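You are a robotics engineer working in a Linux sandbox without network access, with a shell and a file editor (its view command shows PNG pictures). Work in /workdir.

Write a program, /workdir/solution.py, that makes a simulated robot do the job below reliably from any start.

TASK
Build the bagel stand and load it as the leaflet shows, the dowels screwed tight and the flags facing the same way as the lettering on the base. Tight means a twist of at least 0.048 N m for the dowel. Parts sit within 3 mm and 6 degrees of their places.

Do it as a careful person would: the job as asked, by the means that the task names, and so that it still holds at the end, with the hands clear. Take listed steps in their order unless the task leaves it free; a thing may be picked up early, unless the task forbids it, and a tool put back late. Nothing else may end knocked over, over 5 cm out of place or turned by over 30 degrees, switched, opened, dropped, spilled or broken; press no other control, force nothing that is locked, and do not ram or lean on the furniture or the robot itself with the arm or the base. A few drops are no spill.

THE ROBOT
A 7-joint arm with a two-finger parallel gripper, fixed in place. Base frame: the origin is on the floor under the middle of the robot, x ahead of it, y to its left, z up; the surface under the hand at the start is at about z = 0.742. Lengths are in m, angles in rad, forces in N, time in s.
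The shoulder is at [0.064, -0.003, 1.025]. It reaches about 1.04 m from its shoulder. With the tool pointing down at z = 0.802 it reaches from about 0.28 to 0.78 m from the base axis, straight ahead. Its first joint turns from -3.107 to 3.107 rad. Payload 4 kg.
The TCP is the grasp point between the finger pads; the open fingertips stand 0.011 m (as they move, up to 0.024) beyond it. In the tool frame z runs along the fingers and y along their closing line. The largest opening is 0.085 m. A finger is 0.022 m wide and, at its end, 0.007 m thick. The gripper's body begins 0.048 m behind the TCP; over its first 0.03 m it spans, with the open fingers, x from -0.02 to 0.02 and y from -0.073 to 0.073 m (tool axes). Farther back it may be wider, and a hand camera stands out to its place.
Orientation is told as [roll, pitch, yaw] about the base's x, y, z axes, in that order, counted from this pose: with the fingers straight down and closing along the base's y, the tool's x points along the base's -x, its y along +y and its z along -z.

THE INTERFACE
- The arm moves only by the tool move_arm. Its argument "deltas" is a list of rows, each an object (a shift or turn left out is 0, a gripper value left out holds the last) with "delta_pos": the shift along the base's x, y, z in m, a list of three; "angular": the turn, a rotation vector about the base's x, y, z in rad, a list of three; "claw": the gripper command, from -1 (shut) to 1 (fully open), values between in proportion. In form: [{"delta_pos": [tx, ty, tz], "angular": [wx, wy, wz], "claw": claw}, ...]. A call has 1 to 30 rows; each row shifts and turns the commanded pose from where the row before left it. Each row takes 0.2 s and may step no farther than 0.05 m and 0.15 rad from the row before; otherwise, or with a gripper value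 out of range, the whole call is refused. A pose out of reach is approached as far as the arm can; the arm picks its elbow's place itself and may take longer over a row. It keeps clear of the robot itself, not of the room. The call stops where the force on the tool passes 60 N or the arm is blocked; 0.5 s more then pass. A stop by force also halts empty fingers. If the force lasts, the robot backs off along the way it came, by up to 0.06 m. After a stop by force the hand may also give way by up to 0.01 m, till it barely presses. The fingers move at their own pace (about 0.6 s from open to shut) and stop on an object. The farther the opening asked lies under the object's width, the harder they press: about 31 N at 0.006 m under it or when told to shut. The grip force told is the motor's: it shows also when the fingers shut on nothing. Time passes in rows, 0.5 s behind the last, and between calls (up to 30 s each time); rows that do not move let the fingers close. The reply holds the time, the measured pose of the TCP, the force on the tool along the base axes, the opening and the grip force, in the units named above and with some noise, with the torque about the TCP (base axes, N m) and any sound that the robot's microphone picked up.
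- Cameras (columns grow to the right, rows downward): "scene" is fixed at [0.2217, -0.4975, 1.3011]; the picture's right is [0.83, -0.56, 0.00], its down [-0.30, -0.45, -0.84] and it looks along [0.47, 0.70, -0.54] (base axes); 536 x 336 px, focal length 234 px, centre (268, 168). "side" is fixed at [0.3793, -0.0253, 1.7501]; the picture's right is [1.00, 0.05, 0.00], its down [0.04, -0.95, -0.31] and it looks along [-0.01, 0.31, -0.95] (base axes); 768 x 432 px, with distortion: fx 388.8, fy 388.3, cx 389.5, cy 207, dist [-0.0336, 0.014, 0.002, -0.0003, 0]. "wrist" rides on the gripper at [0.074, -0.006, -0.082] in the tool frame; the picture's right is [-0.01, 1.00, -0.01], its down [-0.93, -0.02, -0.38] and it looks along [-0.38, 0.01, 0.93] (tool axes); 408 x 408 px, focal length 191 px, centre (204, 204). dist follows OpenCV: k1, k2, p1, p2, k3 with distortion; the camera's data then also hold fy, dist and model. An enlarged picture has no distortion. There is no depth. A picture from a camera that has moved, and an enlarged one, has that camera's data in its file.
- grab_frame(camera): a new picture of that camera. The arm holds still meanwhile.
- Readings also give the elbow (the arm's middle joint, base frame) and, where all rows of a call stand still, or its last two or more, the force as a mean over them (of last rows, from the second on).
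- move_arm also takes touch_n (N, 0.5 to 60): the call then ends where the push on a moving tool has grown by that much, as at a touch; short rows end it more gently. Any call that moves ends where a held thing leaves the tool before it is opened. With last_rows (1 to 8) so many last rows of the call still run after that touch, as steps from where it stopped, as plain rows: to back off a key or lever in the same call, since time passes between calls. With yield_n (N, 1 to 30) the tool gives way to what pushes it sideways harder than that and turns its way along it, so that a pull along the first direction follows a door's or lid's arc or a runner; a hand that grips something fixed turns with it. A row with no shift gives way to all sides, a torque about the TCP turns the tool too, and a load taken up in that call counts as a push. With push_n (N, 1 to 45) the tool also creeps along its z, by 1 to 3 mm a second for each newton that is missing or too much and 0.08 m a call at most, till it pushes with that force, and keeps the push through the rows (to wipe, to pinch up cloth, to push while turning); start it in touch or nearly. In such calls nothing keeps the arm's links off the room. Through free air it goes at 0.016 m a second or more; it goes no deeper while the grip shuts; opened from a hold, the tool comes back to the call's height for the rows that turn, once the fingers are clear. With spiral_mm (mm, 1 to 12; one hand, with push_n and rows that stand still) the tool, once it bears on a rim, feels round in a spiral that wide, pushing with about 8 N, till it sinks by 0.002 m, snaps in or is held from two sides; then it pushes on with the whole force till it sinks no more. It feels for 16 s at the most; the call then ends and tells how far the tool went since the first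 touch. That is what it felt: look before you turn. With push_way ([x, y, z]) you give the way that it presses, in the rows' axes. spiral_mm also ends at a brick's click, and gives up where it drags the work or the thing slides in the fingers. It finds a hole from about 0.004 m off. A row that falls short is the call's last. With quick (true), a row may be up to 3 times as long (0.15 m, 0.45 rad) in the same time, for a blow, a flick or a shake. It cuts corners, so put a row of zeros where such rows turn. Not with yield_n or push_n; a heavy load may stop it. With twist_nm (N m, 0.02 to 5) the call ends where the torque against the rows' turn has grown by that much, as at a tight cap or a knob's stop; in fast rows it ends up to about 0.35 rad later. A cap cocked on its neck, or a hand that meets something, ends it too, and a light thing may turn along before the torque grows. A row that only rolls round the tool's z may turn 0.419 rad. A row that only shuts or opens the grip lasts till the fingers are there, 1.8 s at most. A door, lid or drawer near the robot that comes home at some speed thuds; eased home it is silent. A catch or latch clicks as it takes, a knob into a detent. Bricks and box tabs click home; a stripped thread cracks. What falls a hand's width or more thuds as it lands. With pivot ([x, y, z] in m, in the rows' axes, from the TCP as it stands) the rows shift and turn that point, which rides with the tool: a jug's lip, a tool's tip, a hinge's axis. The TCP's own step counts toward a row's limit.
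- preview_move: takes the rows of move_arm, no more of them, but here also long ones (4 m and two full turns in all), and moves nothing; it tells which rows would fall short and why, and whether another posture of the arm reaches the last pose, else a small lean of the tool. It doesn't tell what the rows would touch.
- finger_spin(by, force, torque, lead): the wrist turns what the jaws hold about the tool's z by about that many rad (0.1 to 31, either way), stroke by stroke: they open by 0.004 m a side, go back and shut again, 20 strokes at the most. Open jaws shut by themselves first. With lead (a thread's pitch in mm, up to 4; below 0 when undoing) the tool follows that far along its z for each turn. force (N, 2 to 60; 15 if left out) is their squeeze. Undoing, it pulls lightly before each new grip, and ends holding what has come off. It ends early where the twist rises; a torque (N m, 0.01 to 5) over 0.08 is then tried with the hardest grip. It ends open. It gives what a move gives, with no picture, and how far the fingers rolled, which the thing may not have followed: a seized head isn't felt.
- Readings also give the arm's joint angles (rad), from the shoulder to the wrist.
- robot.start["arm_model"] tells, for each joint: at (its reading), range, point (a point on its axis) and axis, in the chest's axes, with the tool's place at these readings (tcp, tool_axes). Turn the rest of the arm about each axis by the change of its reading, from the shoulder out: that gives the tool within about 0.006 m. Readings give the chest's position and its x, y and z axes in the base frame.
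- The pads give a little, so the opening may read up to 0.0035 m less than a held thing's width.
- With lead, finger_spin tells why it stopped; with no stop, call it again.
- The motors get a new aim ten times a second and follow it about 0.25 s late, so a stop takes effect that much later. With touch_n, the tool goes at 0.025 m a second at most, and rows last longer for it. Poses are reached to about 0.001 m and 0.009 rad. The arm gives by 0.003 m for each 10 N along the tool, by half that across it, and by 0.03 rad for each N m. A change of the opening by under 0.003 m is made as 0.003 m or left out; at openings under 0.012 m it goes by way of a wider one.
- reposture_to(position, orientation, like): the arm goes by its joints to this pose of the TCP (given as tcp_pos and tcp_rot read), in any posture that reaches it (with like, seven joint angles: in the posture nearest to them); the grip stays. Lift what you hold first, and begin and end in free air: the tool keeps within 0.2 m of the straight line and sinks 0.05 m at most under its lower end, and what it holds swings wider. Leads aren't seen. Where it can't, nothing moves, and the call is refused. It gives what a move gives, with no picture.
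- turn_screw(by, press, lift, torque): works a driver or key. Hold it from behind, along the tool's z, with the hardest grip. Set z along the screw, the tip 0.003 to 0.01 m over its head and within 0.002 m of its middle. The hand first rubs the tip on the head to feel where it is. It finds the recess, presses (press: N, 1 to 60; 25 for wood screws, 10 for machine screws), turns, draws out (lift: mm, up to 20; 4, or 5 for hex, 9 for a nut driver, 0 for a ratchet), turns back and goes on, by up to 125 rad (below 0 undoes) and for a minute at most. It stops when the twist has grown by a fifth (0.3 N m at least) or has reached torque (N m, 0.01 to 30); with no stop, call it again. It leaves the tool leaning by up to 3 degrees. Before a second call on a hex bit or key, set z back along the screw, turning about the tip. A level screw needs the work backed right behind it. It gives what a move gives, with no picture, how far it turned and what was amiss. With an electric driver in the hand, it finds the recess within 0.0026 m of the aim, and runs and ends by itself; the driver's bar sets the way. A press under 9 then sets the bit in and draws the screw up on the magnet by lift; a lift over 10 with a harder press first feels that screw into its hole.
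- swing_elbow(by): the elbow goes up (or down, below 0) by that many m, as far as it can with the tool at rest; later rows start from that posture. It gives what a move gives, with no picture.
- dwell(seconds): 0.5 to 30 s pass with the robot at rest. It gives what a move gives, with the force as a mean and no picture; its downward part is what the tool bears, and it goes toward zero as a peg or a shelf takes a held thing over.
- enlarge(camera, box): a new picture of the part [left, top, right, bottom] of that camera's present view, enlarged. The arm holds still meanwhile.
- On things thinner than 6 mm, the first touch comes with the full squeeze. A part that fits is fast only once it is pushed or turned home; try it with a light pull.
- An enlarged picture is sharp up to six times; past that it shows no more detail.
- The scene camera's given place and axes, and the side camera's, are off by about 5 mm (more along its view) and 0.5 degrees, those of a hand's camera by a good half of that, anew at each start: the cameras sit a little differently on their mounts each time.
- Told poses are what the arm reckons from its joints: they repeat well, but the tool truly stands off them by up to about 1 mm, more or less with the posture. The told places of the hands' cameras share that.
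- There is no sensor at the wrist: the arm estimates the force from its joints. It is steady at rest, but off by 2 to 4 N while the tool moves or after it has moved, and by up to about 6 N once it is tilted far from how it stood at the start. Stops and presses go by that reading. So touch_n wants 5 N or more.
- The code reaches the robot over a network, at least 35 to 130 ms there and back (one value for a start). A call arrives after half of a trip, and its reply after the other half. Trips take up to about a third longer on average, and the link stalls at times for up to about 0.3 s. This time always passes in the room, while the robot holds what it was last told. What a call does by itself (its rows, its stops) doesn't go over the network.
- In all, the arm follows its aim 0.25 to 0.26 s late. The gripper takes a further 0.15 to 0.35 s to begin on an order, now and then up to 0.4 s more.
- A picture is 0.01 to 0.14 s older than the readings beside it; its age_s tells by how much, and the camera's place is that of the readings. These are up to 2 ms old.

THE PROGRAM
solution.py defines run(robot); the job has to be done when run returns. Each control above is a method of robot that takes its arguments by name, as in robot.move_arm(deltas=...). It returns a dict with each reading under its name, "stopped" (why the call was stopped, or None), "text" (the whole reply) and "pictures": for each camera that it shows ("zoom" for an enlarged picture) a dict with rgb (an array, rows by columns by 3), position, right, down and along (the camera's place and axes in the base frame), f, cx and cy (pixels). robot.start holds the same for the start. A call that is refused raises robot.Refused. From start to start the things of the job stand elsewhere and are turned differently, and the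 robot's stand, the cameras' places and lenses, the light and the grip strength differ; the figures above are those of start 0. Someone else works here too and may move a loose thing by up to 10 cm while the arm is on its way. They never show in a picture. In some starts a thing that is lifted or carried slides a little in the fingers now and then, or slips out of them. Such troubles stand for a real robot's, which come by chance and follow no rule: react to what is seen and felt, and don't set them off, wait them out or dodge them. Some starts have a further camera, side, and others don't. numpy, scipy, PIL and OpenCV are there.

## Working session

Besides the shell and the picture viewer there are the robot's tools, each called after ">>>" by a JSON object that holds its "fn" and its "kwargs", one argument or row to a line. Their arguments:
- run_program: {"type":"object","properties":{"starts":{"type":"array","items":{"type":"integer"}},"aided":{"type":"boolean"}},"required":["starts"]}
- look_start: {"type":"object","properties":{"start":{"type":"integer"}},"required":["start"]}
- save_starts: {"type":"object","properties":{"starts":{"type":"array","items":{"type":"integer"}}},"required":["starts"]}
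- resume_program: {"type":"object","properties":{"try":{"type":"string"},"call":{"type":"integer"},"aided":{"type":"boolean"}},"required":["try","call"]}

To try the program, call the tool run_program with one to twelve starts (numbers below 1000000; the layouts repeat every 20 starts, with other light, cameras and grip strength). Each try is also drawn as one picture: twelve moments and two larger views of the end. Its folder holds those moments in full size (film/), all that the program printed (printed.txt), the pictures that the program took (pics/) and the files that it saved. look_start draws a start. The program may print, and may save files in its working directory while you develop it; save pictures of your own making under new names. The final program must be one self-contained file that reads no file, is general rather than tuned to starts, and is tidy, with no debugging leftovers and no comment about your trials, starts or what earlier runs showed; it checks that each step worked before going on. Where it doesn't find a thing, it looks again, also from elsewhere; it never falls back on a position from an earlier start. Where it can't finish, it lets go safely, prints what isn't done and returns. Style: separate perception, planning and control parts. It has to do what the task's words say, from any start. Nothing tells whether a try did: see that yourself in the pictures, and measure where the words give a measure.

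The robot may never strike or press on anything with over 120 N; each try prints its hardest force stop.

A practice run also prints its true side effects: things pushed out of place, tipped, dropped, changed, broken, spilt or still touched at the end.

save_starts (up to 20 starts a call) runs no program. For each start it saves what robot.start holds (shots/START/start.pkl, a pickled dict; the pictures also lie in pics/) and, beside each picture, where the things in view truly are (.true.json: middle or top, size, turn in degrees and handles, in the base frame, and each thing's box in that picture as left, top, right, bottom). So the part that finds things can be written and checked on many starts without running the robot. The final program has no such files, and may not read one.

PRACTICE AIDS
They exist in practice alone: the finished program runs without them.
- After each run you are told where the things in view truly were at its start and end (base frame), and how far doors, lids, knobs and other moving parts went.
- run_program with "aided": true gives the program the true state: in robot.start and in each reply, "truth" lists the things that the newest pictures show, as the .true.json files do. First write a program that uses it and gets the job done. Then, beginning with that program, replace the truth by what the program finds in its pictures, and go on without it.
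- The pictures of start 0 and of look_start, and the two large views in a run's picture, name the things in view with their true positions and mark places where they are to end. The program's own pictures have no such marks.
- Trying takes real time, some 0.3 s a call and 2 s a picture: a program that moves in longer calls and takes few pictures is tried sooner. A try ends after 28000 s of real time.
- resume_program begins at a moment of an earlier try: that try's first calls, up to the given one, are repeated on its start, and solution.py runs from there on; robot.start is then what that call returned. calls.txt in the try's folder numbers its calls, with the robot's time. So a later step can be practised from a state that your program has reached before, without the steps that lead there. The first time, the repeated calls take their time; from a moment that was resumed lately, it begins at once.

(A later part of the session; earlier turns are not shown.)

```bash
cd /workdir && ls . src dev runs && cat src/1_geometry.py
```

```text
.:
dev
pics
runs
shots
solution.py
src
start0
v

dev:
c1.py
cal.py
col.py
e1.py
e2.py
e3.py
e4.py
e5.py
e6.py
e7.py
e8.py
e9.py
harness.py
lib.py
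m.py
md.py
mont.py
tr.py
truth.py

runs:
002_start2
003_start2
004_start2
005_start2
006_start0
006_start19
007_start0
008_start0
009_start0
010_start0
011_start0
012_start0
013_start0
014_start0
015_start0
017_start19

src:
1_geometry.py
2_perception.py
3_planning.py
4_control.py
"""Build the bagel stand and load it as its leaflet shows.

The file has four parts: geometry (frames and the shapes of things), perception
(pictures to poses), planning (poses to grasps and paths) and control (the job).
Poses are 4 x 4 matrices in the base frame; units are m, rad and N.
"""
import itertools
from dataclasses import dataclass, field, replace
from functools import cached_property

import cv2
import numpy as np
from scipy.ndimage import maximum_filter
from scipy.optimize import least_squares
from scipy.spatial.transform import Rotation

# ======================================================================== geometry

UP = np.array([0.0, 0.0, 1.0])
inverse = np.linalg.inv
norm = np.linalg.norm


def unit(v):
    return v / np.maximum(norm(v, axis=-1, keepdims=True), 1e-12)


def wrap(angle, period=2 * np.pi):
    return (angle + period / 2) % period - period / 2


def toward(angle):
    """The level unit vector with this bearing."""
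    return np.array([np.cos(angle), np.sin(angle), 0.0])


def bearing(v):
    return np.arctan2(v[1], v[0])


def angle_between(a, b):
    return np.arctan2(norm(np.cross(a, b)), a @ b)


def turn(rotation_vector):
    return cv2.Rodrigues(np.asarray(rotation_vector, float))[0]


def turn_vector(axes):
    return Rotation.from_matrix(axes).as_rotvec()


def swing(a, b):
    """The shortest rotation vector that takes direction a to direction b."""
    return unit(np.cross(a, b)) * angle_between(a, b)


def pose_of(position=(0, 0, 0), axes=np.eye(3)):
    pose = np.eye(4)
    pose[:3, :3], pose[:3, 3] = axes, position
    return pose


def upright(position, yaw=0.0):
    return pose_of(position, turn(yaw * UP))


def shifted(pose, shift):
    return pose_of(pose[:3, 3] + shift, pose[:3, :3])


def apply(pose, points):
    return np.asarray(points, float) @ pose[:3, :3].T + pose[:3, 3]


def tilt_of(pose):
    return angle_between(pose[:3, 2], UP)


def level_distance(a, b):
    return norm(a[:2, 3] - b[:2, 3])


def circle(radius, z, count=32):
    angles = np.arange(count) * 2 * np.pi / count
    return np.column_stack([radius * np.cos(angles), radius * np.sin(angles), np.full(count, z)])


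def lathe(*profile):
    """Points on a solid of revolution whose profile is given as (radius, z) pairs."""
    return np.vstack([circle(radius, z) for radius, z in profile])


def corners(*spans):
    return np.array(list(itertools.product(*spans)), float)


@dataclass
class Solid:
    """A box with rounded upright edges; with the greatest rounding, a cylinder."""
    pose: np.ndarray
    half: np.ndarray
    rounding: float = 0.0

    def distance(self, points):
        """Signed distance of points from the surface."""
        local = np.abs((points - self.pose[:3, 3]) @ self.pose[:3, :3]) - self.half
        across = self._corner(local[..., 0] + self.rounding, local[..., 1] + self.rounding)
        return self._corner(across - self.rounding, local[..., 2])

    @staticmethod
    def _corner(a, b):
        return np.hypot(np.maximum(a, 0), np.maximum(b, 0)) + np.minimum(np.maximum(a, b), 0)


def block(length, width, bottom, top):
    return Solid(pose_of((bottom + top) / 2 * UP), np.array([length, width, top - bottom]) / 2)


def cylinder(radius, bottom, top):
    return replace(block(2 * radius, 2 * radius, bottom, top), rounding=radius)


# ---- The kit, at its nominal size. Each part's z runs up its axis as it sits in the stand.

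PITCH = 0.09
BASE_LENGTH, BASE_WIDTH, BASE_HEIGHT, INSERT_RADIUS = 0.27, 0.095, 0.029, 0.004
DOWEL_RADIUS, POST_HEIGHT, STUD_RADIUS, STUD_LENGTH = 0.006, 0.135, 0.003, 0.012
THREAD_LEAD_MM, THREAD_TRAVEL = 1.0, 0.004
RACK_FLOOR, RACK_HEIGHT, RACK_WIDTH = 0.006, 0.032, 0.046
COLLAR_RADIUS, COLLAR_HEIGHT, COLLAR_BORE, COLLAR_CHAMFER = 0.027, 0.016, 0.0066, 0.002
BAGEL_RADIUS, BAGEL_HEIGHT, BAGEL_BORE = 0.030, 0.023, 0.009
SOCKET_RADIUS, SOCKET_HEIGHT, SOCKET_DEPTH = 0.013, 0.022, 0.018
PLATE_WIDTH, PLATE_HEIGHT, PLATE_THICKNESS = 0.05, 0.03, 0.004


@dataclass
class Shape:
    """A thing's form: convex pieces and sharp rims to see it by, solids to keep clear of."""
    pieces: list
    solids: list
    rims: list = field(default_factory=list)
    bore: float = 0.0

    def scaled(self, k):
        solids = [Solid(pose_of(s.pose[:3, 3] * k), s.half * k, s.rounding * k)
                  for s in self.solids]
        return Shape([p * k for p in self.pieces], solids, [r * k for r in self.rims],
                     self.bore * k)

    @cached_property
    def points(self):
        return np.vstack(self.pieces)

    @property
    def bottom(self):
        return self.points[:, 2].min()

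    @property
    def height(self):
        return np.ptp(self.points[:, 2])

    def solids_at(self, pose):
        return [replace(solid, pose=pose @ solid.pose) for solid in self.solids]

    def resting(self, axes, level):
        """The pose, over the origin, in which it rests on that level with these axes."""
        return pose_of((level - (self.points @ axes[2]).min()) * UP, axes)


def base_shape():
    """Origin: the middle hole. The lettering is on the side toward -y."""
    x, y = np.array([-0.5, 0.5]) * BASE_LENGTH, np.array([-0.5, 0.5]) * BASE_WIDTH
    return Shape([corners(x, y, (-BASE_HEIGHT, 0))],
                 [block(BASE_LENGTH, BASE_WIDTH, -BASE_HEIGHT, 0)], [corners(x, y, (0,))])


def dowel_shape():
    """Origin: the middle of its top."""
    shaft = lathe((DOWEL_RADIUS, -POST_HEIGHT), (DOWEL_RADIUS, -0.005), (0.004, 0))
    foot = -POST_HEIGHT - STUD_LENGTH
    stud = lathe((STUD_RADIUS, -POST_HEIGHT), (STUD_RADIUS, foot + 0.001), (0.002, foot))
    return Shape([shaft, stud], [cylinder(DOWEL_RADIUS, -POST_HEIGHT, 0)])


def collar_shape():
    """Origin: its middle."""
    top = COLLAR_HEIGHT / 2
    rims = [circle(COLLAR_RADIUS, top), circle(COLLAR_BORE + COLLAR_CHAMFER, top),
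            circle(COLLAR_BORE, top - COLLAR_CHAMFER)]
    return Shape([lathe((COLLAR_RADIUS, -top), (COLLAR_RADIUS, top))],
                 [cylinder(COLLAR_RADIUS, -top, top)], rims, COLLAR_BORE)


def bagel_shape():
    """Origin: its middle."""
    top, tube = BAGEL_HEIGHT / 2, (BAGEL_RADIUS - BAGEL_BORE) / 2
    section = circle(1, 0, 20)[:, [0, 2, 1]] * [tube, 0, top] + [BAGEL_BORE + tube, 0, 0]
    sections = [section @ turn(a * UP).T for a in np.linspace(0, 2 * np.pi, 25)]
    return Shape([np.vstack(pair) for pair in zip(sections, sections[1:])],
                 [cylinder(BAGEL_RADIUS - 0.001, -top, top)], bore=BAGEL_BORE)


def flag_shape():
    """Origin: where the plate meets the socket. The plate runs along x."""
    x, y = np.array([-0.5, 0.5]) * PLATE_WIDTH, np.array([-0.5, 0.5]) * PLATE_THICKNESS
    socket = lathe((SOCKET_RADIUS, -SOCKET_HEIGHT), (SOCKET_RADIUS, 0))
    return Shape([socket, corners(x, y, (0, PLATE_HEIGHT))],
                 [cylinder(SOCKET_RADIUS, -SOCKET_HEIGHT, 0),
                  block(PLATE_WIDTH, PLATE_THICKNESS, 0, PLATE_HEIGHT)])


def kit_shapes(scale):
    makers = dict(base=base_shape, dowel=dowel_shape, collar=collar_shape, bagel=bagel_shape,
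                  flag=flag_shape)
    return {kind: make().scaled(scale) for kind, make in makers.items()}


@dataclass(eq=False)
class Thing:
    kind: str
    colour: str
    shape: Shape
    pose: np.ndarray
    match: float = 0.0

    @property
    def position(self):
        return self.pose[:3, 3]

    @property
    def points(self):
        return apply(self.pose, self.shape.points)

    @property
    def solids(self):
        return self.shape.solids_at(self.pose)

    def at(self, pose):
        return replace(self, pose=pose)


# ---- The hand, in the tool frame. The camera stands out toward +x.

MAX_OPENING, PAD_HALF_WIDTH, PAD_LENGTH = 0.085, 0.011, 0.0375


def hand_axes(heading, lean=0.0):
    """Tool axes with the camera's side toward heading and the fingers leaning out that way."""
    x = np.cos(lean) * toward(heading) + np.sin(lean) * UP
    z = np.sin(lean) * toward(heading) - np.cos(lean) * UP
    return np.column_stack([x, toward(heading - np.pi / 2), z])


def finger_reach(opening):
    """How far the fingertips stand beyond the TCP; they swing forward as they shut."""
    return np.interp(opening, [0.0, 0.02, 0.035, 0.052, 0.07, MAX_OPENING],
                     [0.024, 0.0238, 0.0227, 0.0203, 0.0161, 0.011])


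def finger_pieces(opening):
    """Convex pieces of both fingers with their links, each as the corners of a sheared box."""
    tip, inner, pad = finger_reach(opening), opening / 2, (-PAD_HALF_WIDTH, PAD_HALF_WIDTH)
    root = tip - PAD_LENGTH

    def link(x, near, near_z, far, far_z):
        return np.array([(a, y[k], z) for a in (-x, x) for k in (0, 1)
                         for y, z in ((far, far_z), (near, near_z))])

    finger = [corners(pad, (inner, inner + 0.007), (root, tip)),
              corners(pad, (inner + 0.007, inner + 0.014), (root, tip - 0.004)),
              link(0.015, (inner, inner + 0.016), root, (inner, inner + 0.033), root - 0.01),
              link(0.019, (inner, inner + 0.033), root - 0.01, (0.01, 0.066 + inner / 6), -0.085)]
    return finger + [piece * [1, -1, 1] for piece in finger]


PALM = corners((-0.02, 0.02), (-0.03, 0.03), (-0.1, -0.048))
```

```bash
cd /workdir && cat src/2_perception.py
```

```text
# ====================================================================== perception

# Colour classes: least and most hue (degrees), least saturation, least and most value.
COLOURS = dict(wood=(0, 52, 0.30, 0.05, 0.80), beech=(18, 56, 0.22, 0.15, 9),
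               golden=(24, 58, 0.25, 0.25, 9), brown=(-25, 32, 0.22, 0.04, 0.62),
               lime=(56, 102, 0.28, 0.15, 9), yellow=(26, 60, 0.40, 0.22, 9),
               red=(-35, 19, 0.42, 0.16, 9), green=(96, 170, 0.34, 0.08, 0.80))
KIT_COLOURS = dict(dowel=("beech",), collar=("white",), bagel=("golden", "brown", "lime"),
                   flag=("yellow", "red", "green"))
MAP_CELL = 0.002
GOOD_MATCH = 0.55


def told_pose(picture):
    axes = np.column_stack([picture[name] for name in ("right", "down", "along")])
    return pose_of(picture["position"], turn(turn_vector(axes)))


def hull_of(pixels):
    """Indices of the pixels on their convex hull, in order."""
    return cv2.convexHull(pixels.astype(np.float32), returnPoints=False)[:, 0]


def paint_hulls(size, clouds):
    mask = np.zeros(size, np.uint8)
    for pixels in clouds:
        polygon = np.clip(pixels[hull_of(pixels)], -3e4, 3e4)
        cv2.fillConvexPoly(mask, np.round(polygon).astype(np.int32), 1)
    return mask


def sample(image, pixels):
    """Values of an image at fractional pixels; zero outside of it."""
    grid = pixels.reshape(len(pixels), -1, 2).astype(np.float32)
    values = cv2.remap(image, grid, None, cv2.INTER_LINEAR)
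    return values.reshape(pixels.shape[:-1] + image.shape[2:])


def paper_colour(rgb):
    """The colour cast of a picture, from its palest pixels that are not burnt out."""
    pixels = rgb.reshape(-1, 3).astype(np.float32)
    pixels = pixels[pixels.max(1) <= max(248, np.percentile(pixels.max(1), 10))]
    pale = np.median(pixels[pixels.min(1) >= np.percentile(pixels.min(1), 75)], axis=0) + 1
    return pale / pale.mean()


class View:
    """A picture of the hand's camera, with its true pose and the region that the hand hides."""

    def __init__(self, picture, mount_error, cast, hand_pieces):
        self.picture, self.cast = picture, cast
        self.pose = told_pose(picture) @ mount_error
        self.eye, self.f = self.pose[:3, 3], picture["f"]
        self.centre = np.array([picture["cx"], picture["cy"]]) - 0.5
        hand = paint_hulls(picture["rgb"].shape[:2], [self.project(p) for p in hand_pieces])
        margin = 2 * int(0.006 * self.f) + 3
        self.free = 1 - cv2.dilate(hand, np.ones((margin, margin))).astype(np.float32)
        self.free[[0, -1]] = self.free[:, [0, -1]] = 0
        self._masks = {}

    @cached_property
    def rgb(self):
        balanced = self.picture["rgb"] / (255 * self.cast)
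        return cv2.GaussianBlur(balanced.astype(np.float32), (0, 0), 0.7)

    @cached_property
    def hsv(self):
        """Hue from -90 to 270 degrees, saturation, and value against the picture's white."""
        hue, saturation, value = cv2.split(cv2.cvtColor(self.rgb, cv2.COLOR_RGB2HSV))
        white = max(np.percentile(self.rgb.min(axis=2), 90), 0.6)
        return (hue + 90) % 360 - 90, saturation, value / np.float32(white)

    def mask(self, colour):
        if colour not in self._masks:
            hue, saturation, value = self.hsv
            if colour == "white":
                found = (saturation < 0.2) & (value > 0.4)
            else:
                first, last, strong, dark, light = COLOURS[colour]
                found = ((hue > first) & (hue < last) & (saturation > strong)
                         & (value > dark) & (value < light))
            self._masks[colour] = found.astype(np.float32)
        return self._masks[colour]

    def project(self, points):
        local = (points - self.eye) @ self.pose[:3, :3]
        return self.centre + self.f * local[..., :2] / np.maximum(local[..., 2:], 0.004)

    def rays(self, pixels):
        flat = (np.asarray(pixels, float) - self.centre) / self.f
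        return unit(flat @ self.pose[:3, :2].T + self.pose[:3, 2])

    def on_level(self, pixels, z):
        rays = self.rays(pixels)
        return self.eye + rays * (z - self.eye[2]) / rays[..., 2:]

    def sees(self, points):
        return sample(self.free, self.project(points)) > 0.99

    def pixel_size(self, point):
        return max((point - self.eye) @ self.pose[:3, 2], 0.02) / self.f


# ---- Fitting a shape's outline to the edges in pictures.

def outline(thing, view, count=110):
    """Points along the outline that the view shows of a thing, with their outward normals."""
    pieces = [apply(thing.pose, piece) for piece in thing.shape.pieces]
    from_above = apply(inverse(thing.pose), view.eye)[2] > thing.shape.points[:, 2].max()
    rims = [apply(thing.pose, rim) for rim in thing.shape.rims if from_above]
    pixels = view.project(thing.points)
    origin, zoom = pixels.min(axis=0), 400 / max(np.ptp(pixels, axis=0).max(), 1)

    def drawn(points):
        return (view.project(points) - origin) * zoom + 10

    def border(cloud):
        flat = drawn(cloud)
        order = hull_of(flat)
        order = np.append(order, order[0])
        loop = cloud[order]
        run = np.append(0, np.cumsum(norm(np.diff(flat[order], axis=0), axis=1)))
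        steps = max(int(run[-1] * count / 1200), 4)
        place = np.interp((np.arange(steps) + 0.5) * run[-1] / steps, run, np.arange(len(run)))
        a, b = loop[place.astype(int)], loop[np.minimum(place.astype(int) + 1, len(loop) - 1)]
        points = a + (b - a) * (place % 1)[:, None]
        normals = unit(np.cross(a - view.eye, b - a))
        return points, normals * np.sign(np.sum(normals * (points - cloud.mean(0)), 1))[:, None]

    points, normals = map(np.vstack, zip(*map(border, pieces)))
    body = paint_hulls((420, 420), [drawn(piece) for piece in pieces])
    outward = unit(drawn(points + 0.001 * normals) - drawn(points))
    bare = sample(body, drawn(points) + 2 * outward) == 0
    points, normals = map(np.vstack, zip((points[bare], normals[bare]), *map(border, rims)))
    seen = view.sees(points + 0.001 * normals) & view.sees(points - 0.001 * normals)
    return points[seen], normals[seen], seen.mean()


def edges_across(view, points, normals, reach, keep=4):
    """For each point, the offsets along its normal and the weights of the strongest edges."""
    step = max(0.6 * view.pixel_size(points.mean(axis=0)), reach / 30)
    offsets = step * np.arange(-int(reach / step) - 4, int(reach / step) + 5)
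    lines = points[:, None] + offsets[:, None] * normals[:, None]
    along = unit(np.cross(normals, points - view.eye))[:, None] * max(step, 0.0004)
    colours = sum(sample(view.rgb, view.project(lines + k * along)) for k in (-1, 0, 1)) / 3
    visible = view.sees(lines)
    change = norm(colours[:, 2:] - colours[:, :-2], axis=2) * visible[:, 2:] * visible[:, :-2]
    before, middle, after = change[:, :-2], change[:, 1:-1], change[:, 2:]
    peaks = middle * ((middle > before) & (middle >= after))
    between = 0.5 * (after - before) / np.maximum(2 * middle - before - after, 1e-6)
    best = np.argsort(-peaks, axis=1)[:, :keep]
    strength = np.take_along_axis(peaks, best, 1)
    places = np.take_along_axis(offsets[2:-2] + step * np.clip(between, -1, 1), best, 1)
    grain = np.clip(3.5 * np.percentile(middle[middle > 0], 25) if middle.any() else 0, 0.02, 0.06)
    clear = strength ** 3 / (strength ** 3 + grain ** 3)
    return places, clear * (0.6 + 0.4 * strength / np.maximum(strength[:, :1], 1e-6))


def slack(shift=0.0, rise=0.0, tilt=0.0, yaw=0.0):
    """How far a guessed pose may be off: spreads of its shift and turn in the base's axes."""
    return np.diag([shift, shift, rise, tilt, tilt, yaw])


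def edge_evidence(thing, views, spread, share):
    """Outline points' sensitivities to a change of pose, their edges and their precision."""
    found = []
    for view in views:
        points, normals, seen = outline(thing, view)
        if seen < 0.15:
            continue
        gains = np.hstack([normals, np.cross(points - thing.position, normals)]) @ spread
        precision = max(0.0003, 0.6 * view.pixel_size(thing.position))
        reach = 3 * precision + 2.5 * share * np.percentile(norm(gains, axis=1), 90)
        found.append((gains, *edges_across(view, points, normals, reach),
                      np.full(len(points), precision)))
    return [np.concatenate(column) for column in zip(*found)]


def snap_to_edges(evidence, moved, share, tries):
    """The change of pose, in units of its spread, that lays the outline on most edges."""
    gains, places, weights, precision = evidence
    change = np.random.default_rng(0).normal(size=(tries, gains.shape[1])) * share
    change[0] = 0
    blur = 0.5 * share * np.median(norm(gains, axis=1))
    trust = min(1.0, 60 / len(gains))
    for fade in (1, 0.7, 0.5, 0.3, 0.2, 0.1, 0, 0, 0):
        width = np.hypot(precision, fade * blur)
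        misses = places - (change @ gains.T)[..., None]
        pull = weights * np.exp(-0.5 * (misses / width[:, None]) ** 2)
        total = pull.sum(axis=2)
        aim = (pull * places).sum(axis=2) / np.maximum(total, 1e-9)
        weighted = (trust * total / (total + 0.2) / width ** 2)[:, None] * gains.T
        change = np.linalg.solve(weighted @ gains + np.eye(gains.shape[1]),
                                 weighted @ aim[..., None] - moved[:, None])[..., 0]
    merit = pull.max(axis=2).mean(axis=1) - 0.004 * np.sum((moved + change) ** 2, axis=1)
    return change[np.argmax(merit)]


def match_of(thing, views):
    """0 to 1: how much of a thing's outline lies on edges and has its colour just inside."""
    on_edge, coloured, seen_in_all = [], [], 0
    for view in views:
        points, normals, seen = outline(thing, view)
        if seen < 0.15:
            continue
        seen_in_all += seen
        pixel = view.pixel_size(thing.position)
        near = max(0.0008, pixel)
        places, weights = edges_across(view, points, normals, 3 * near, keep=2)
        on_edge.append((weights * (np.abs(places) < near)).max(axis=1))
        inside = view.project(points - max(0.0015, 1.3 * pixel) * normals)
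        coloured.append(sample(view.mask(thing.colour), inside))
    if not on_edge:
        return 0.0
    colour = min(1.0, np.concatenate(coloured).mean() / 0.7)
    return float(np.concatenate(on_edge).mean() * colour * min(1.0, seen_in_all / 0.3))


def fit(guess, views, spread):
    """The thing moved from its guessed pose to where the views show it, with its match."""
    thing, moved = guess, np.zeros(spread.shape[1])
    for share, tries in ((1.0, 40), (0.35, 12), (0.1, 1)):
        evidence = edge_evidence(thing, views, spread, share)
        if not evidence:
            return replace(guess, match=0.0)
        change = snap_to_edges(evidence, moved, share, tries)
        moved, step = moved + change, spread @ change
        thing = thing.at(pose_of(thing.position + step[:3], turn(step[3:]) @ thing.pose[:3, :3]))
    return replace(thing, match=match_of(thing, views))


# ---- Finding things without a guess.

class TableMap:
    """Several views laid over one another on level planes round a point of the table."""

    def __init__(self, views, middle, radius, cell=MAP_CELL):
        self.views, self.cell = views, cell
        self.corner, self.size = middle[:2] - radius, int(2 * radius / cell)
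        self._layers = {}

    def lay_out(self, view, image, z):
        plane = np.array([[self.cell, 0, self.corner[0]], [0, self.cell, self.corner[1]],
                          [0, 0, z]]) - np.outer(view.eye, UP)
        lens = np.array([[view.f, 0, view.centre[0]], [0, view.f, view.centre[1]], UP])
        return cv2.warpPerspective(image, lens @ view.pose[:3, :3].T @ plane, (self.size,) * 2,
                                   flags=cv2.INTER_LINEAR | cv2.WARP_INVERSE_MAP)

    def blend(self, images, z):
        """The mean and the least of what the views show at each cell of a level."""
        seen = np.array([self.lay_out(view, view.free, z) > 0.99 for view in self.views])
        values = np.array([self.lay_out(*pair, z) for pair in zip(self.views, images)])
        mean = (values * seen).sum(axis=0) / np.maximum(seen.sum(axis=0), 1)
        return mean.astype(np.float32), np.where(seen, values, np.float32(1)).min(axis=0)

    def layer(self, colour, z):
        key = colour, round(z, 3)
        if key not in self._layers:
            self._layers[key] = self.blend([view.mask(colour) for view in self.views], z)
        return self._layers[key]

    def stencil(self, thing, z):
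        """Which cells round the origin a thing fills at a level, and which lie just outside."""
        half = int((norm(thing.points[:, :2], axis=1).max() + 0.014) / self.cell)
        x, y = np.meshgrid(*[np.arange(-half, half + 1) * self.cell] * 2)
        cells = np.dstack([x, y, np.full_like(x, z)])
        gap = np.min([solid.distance(cells) for solid in thing.solids], axis=0)
        bore = np.hypot(x, y) - thing.shape.bore if thing.shape.bore else np.ones_like(x)
        areas = [(gap < 0.0003) & (bore > 0.002), (gap > 0.005) & (gap < 0.012), bore < -0.0025]
        return [(area / area.sum()).astype(np.float32) for area in areas if area.any()]

    def likeness(self, thing, z):
        """For each cell, how well the thing's section at a level fits when it stands there."""
        inside, *outside = self.stencil(thing, z)
        mean, least = self.layer(thing.colour, z)
        filled = cv2.filter2D(mean, -1, inside)
        if thing.colour == "white":
            light = self.blend([view.hsv[2] for view in self.views], z)[0]
            face, hole = cv2.filter2D(light, -1, inside), cv2.filter2D(light, -1, outside[1])
            uneven = np.sqrt(np.abs(cv2.filter2D(light ** 2, -1, inside) - face ** 2))
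            return filled * np.tanh(4 * (face - hole - 2 * uneven)) * (face > 0.75)
        return filled - np.mean([cv2.filter2D(least, -1, area) for area in outside], axis=0)

    def candidates(self, thing, levels, yaws, most, least=0.35):
        """The likeliest places for a thing that is given as it would rest over the origin."""
        turned = [thing.at(upright((0, 0, 0), yaw) @ thing.pose) for yaw in yaws]
        scores = np.array([np.mean([self.likeness(t, z) for z in levels], axis=0) for t in turned])
        best = scores.max(axis=0)
        peaks = np.argwhere((best == maximum_filter(best, int(0.04 / self.cell))) & (best > least))
        found = []
        for row, column in sorted(peaks, key=lambda cell: -best[tuple(cell)]):
            guess = turned[np.argmax(scores[:, row, column])]
            shift = np.append(self.corner + self.cell * np.array([column, row]), 0)
            guess = replace(guess, pose=shifted(guess.pose, shift), match=best[row, column])
            if all(level_distance(guess.pose, other.pose) > 0.02 for other in found):
                found.append(guess)
            if len(found) == most:
                break
        return found


def half_turn(steps):
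    return np.arange(steps) * np.pi / steps


def base_candidates(views, middle, table, shape):
    """Where the base may be, the likeliest first; which end is which stays open."""
    base = Thing("base", "wood", shape, shape.resting(np.eye(3), table))
    chart = TableMap(views, middle, 0.6, 2 * MAP_CELL)
    guesses = chart.candidates(base, [base.position[2] - 0.002], half_turn(36), 3, 0.55)
    return guesses


def find_insert(view, guess, reach):
    """The pixel at the middle of the base's dark hole nearest to the guess, or None."""
    grey = view.rgb[..., :2].mean(axis=2)
    dark = (grey < 0.5 * np.median(grey[view.mask("wood") > 0] if view.mask("wood").any() else 0))
    holes = []
    for contour in cv2.findContours(dark.astype(np.uint8), cv2.RETR_LIST, cv2.CHAIN_APPROX_NONE)[0]:
        if len(contour) < 12:
            continue
        rim = (1000 * (view.on_level(contour[:, 0], guess[2]) - guess))[:, :2].astype(np.float32)
        middle, sizes, _ = cv2.fitEllipse(rim)
        radii = np.array(sizes) / 2000 / INSERT_RADIUS
        smooth = abs(cv2.contourArea(rim) - np.pi * np.prod(sizes) / 4) < 0.05 * np.prod(sizes)
        if smooth and 0.6 < radii.min() and radii.max() < min(1.3, 1.2 * radii.min()):
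            holes.append(np.append(middle, 0) / 1000)
    nearest = min(holes, key=norm, default=None)
    return None if nearest is None or norm(nearest) > reach else view.project(guess + nearest)


def hole_places(base_pose, scale):
    return apply(base_pose, np.outer([-1, 0, 1], [PITCH * scale, 0, 0]))


def calibrate(sightings, base_pose):
    """The base's pose, the kit's scale and the camera's mount error that explain the sightings.

    A sighting is (view, number of the hole, its pixel). The worst miss is returned as well.
    """
    first = np.concatenate([base_pose[:3, 3], [bearing(base_pose[:3, 0]), 1], np.zeros(6)])
    doubt = np.array([0.02, 0.02, 0.01, 0.2, 0.05] + [0.003] * 3 + [0.006] * 3)

    def unpack(x):
        return upright(x[:3], x[3]), x[4], pose_of(x[5:8], turn(x[8:]))

    def misses(x):
        pose, scale, mount_error = unpack(x)
        holes, errors = hole_places(pose, scale), []
        for view, number, pixel in sightings:
            local = apply(inverse(told_pose(view.picture) @ mount_error), holes[number])
            errors.extend(local[:2] - local[2] * (pixel - view.centre) / view.f)
        return np.array(errors)

    best = least_squares(lambda x: np.append(misses(x) / 0.0002, (x - first) / doubt), first,
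                         x_scale=doubt, loss="soft_l1", f_scale=2).x
    return *unpack(best), np.abs(misses(best)).max()


def side_face(base, side):
    """A grid of points on the middle of the base's long side toward +y (1) or -y (-1)."""
    length, width, height = 2 * base.shape.solids[0].half
    x, z = np.meshgrid(np.linspace(-0.2, 0.2, 200) * length, np.linspace(-0.2, -0.8, 24) * height)
    return apply(base.pose, np.dstack([x, np.full_like(x, side * width / 2), z]))


def lettering_score(view, face):
    """How strongly light and dark strokes alternate all along a side of the base."""
    grey = sample(view.rgb, view.project(face)).min(axis=2)
    strokes = np.abs(cv2.blur(grey, (3, 5)) - cv2.blur(grey, (17, 5)))
    return float(np.median(strokes.mean(axis=0).reshape(10, -1).mean(axis=1)))


def standing_searches(kind, shape, level):
    """How to look for an undisturbed part: its pose over the origin, section levels, turns."""
    rest = shape.resting(np.eye(3), level)
    if kind == "dowel":
        rest = shifted(rest, RACK_FLOOR * UP)
        return rest, rest[2, 3] - np.array([0.005, 0.03, 0.055, 0.08]), [0]
    if kind == "flag":
        return rest, level + np.array([0.2, 0.55, 0.9]) * shape.height, half_turn(12)
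    return rest, [level + (0.9 if kind == "collar" else 0.55) * shape.height], [0]


RESTING_SLACK = dict(dowel=slack(0.004, 0.001, tilt=0.04), collar=slack(0.003, 0.0005),
                     bagel=slack(0.003, 0.0005), flag=slack(0.003, 0.0005, yaw=0.2))


def best_views(views, thing, count=3):
    """The views that show most of a thing, the sharper ones first."""
    def merit(view):
        return view.sees(thing.points[::7]).mean() - 50 * view.pixel_size(thing.position)
    return sorted(views, key=merit, reverse=True)[:count]


def find_standing(chart, shapes, level):
    """All parts that stand on a level the right way up."""
    found = []
    for kind, colours in KIT_COLOURS.items():
        rest, levels, yaws = standing_searches(kind, shapes[kind], level)
        for colour in colours:
            part = Thing(kind, colour, shapes[kind], rest)
            for guess in chart.candidates(part, levels, yaws, 5 if kind == "flag" else 8):
                found.append(fit(guess, best_views(chart.views, guess), RESTING_SLACK[kind]))
    return found
```

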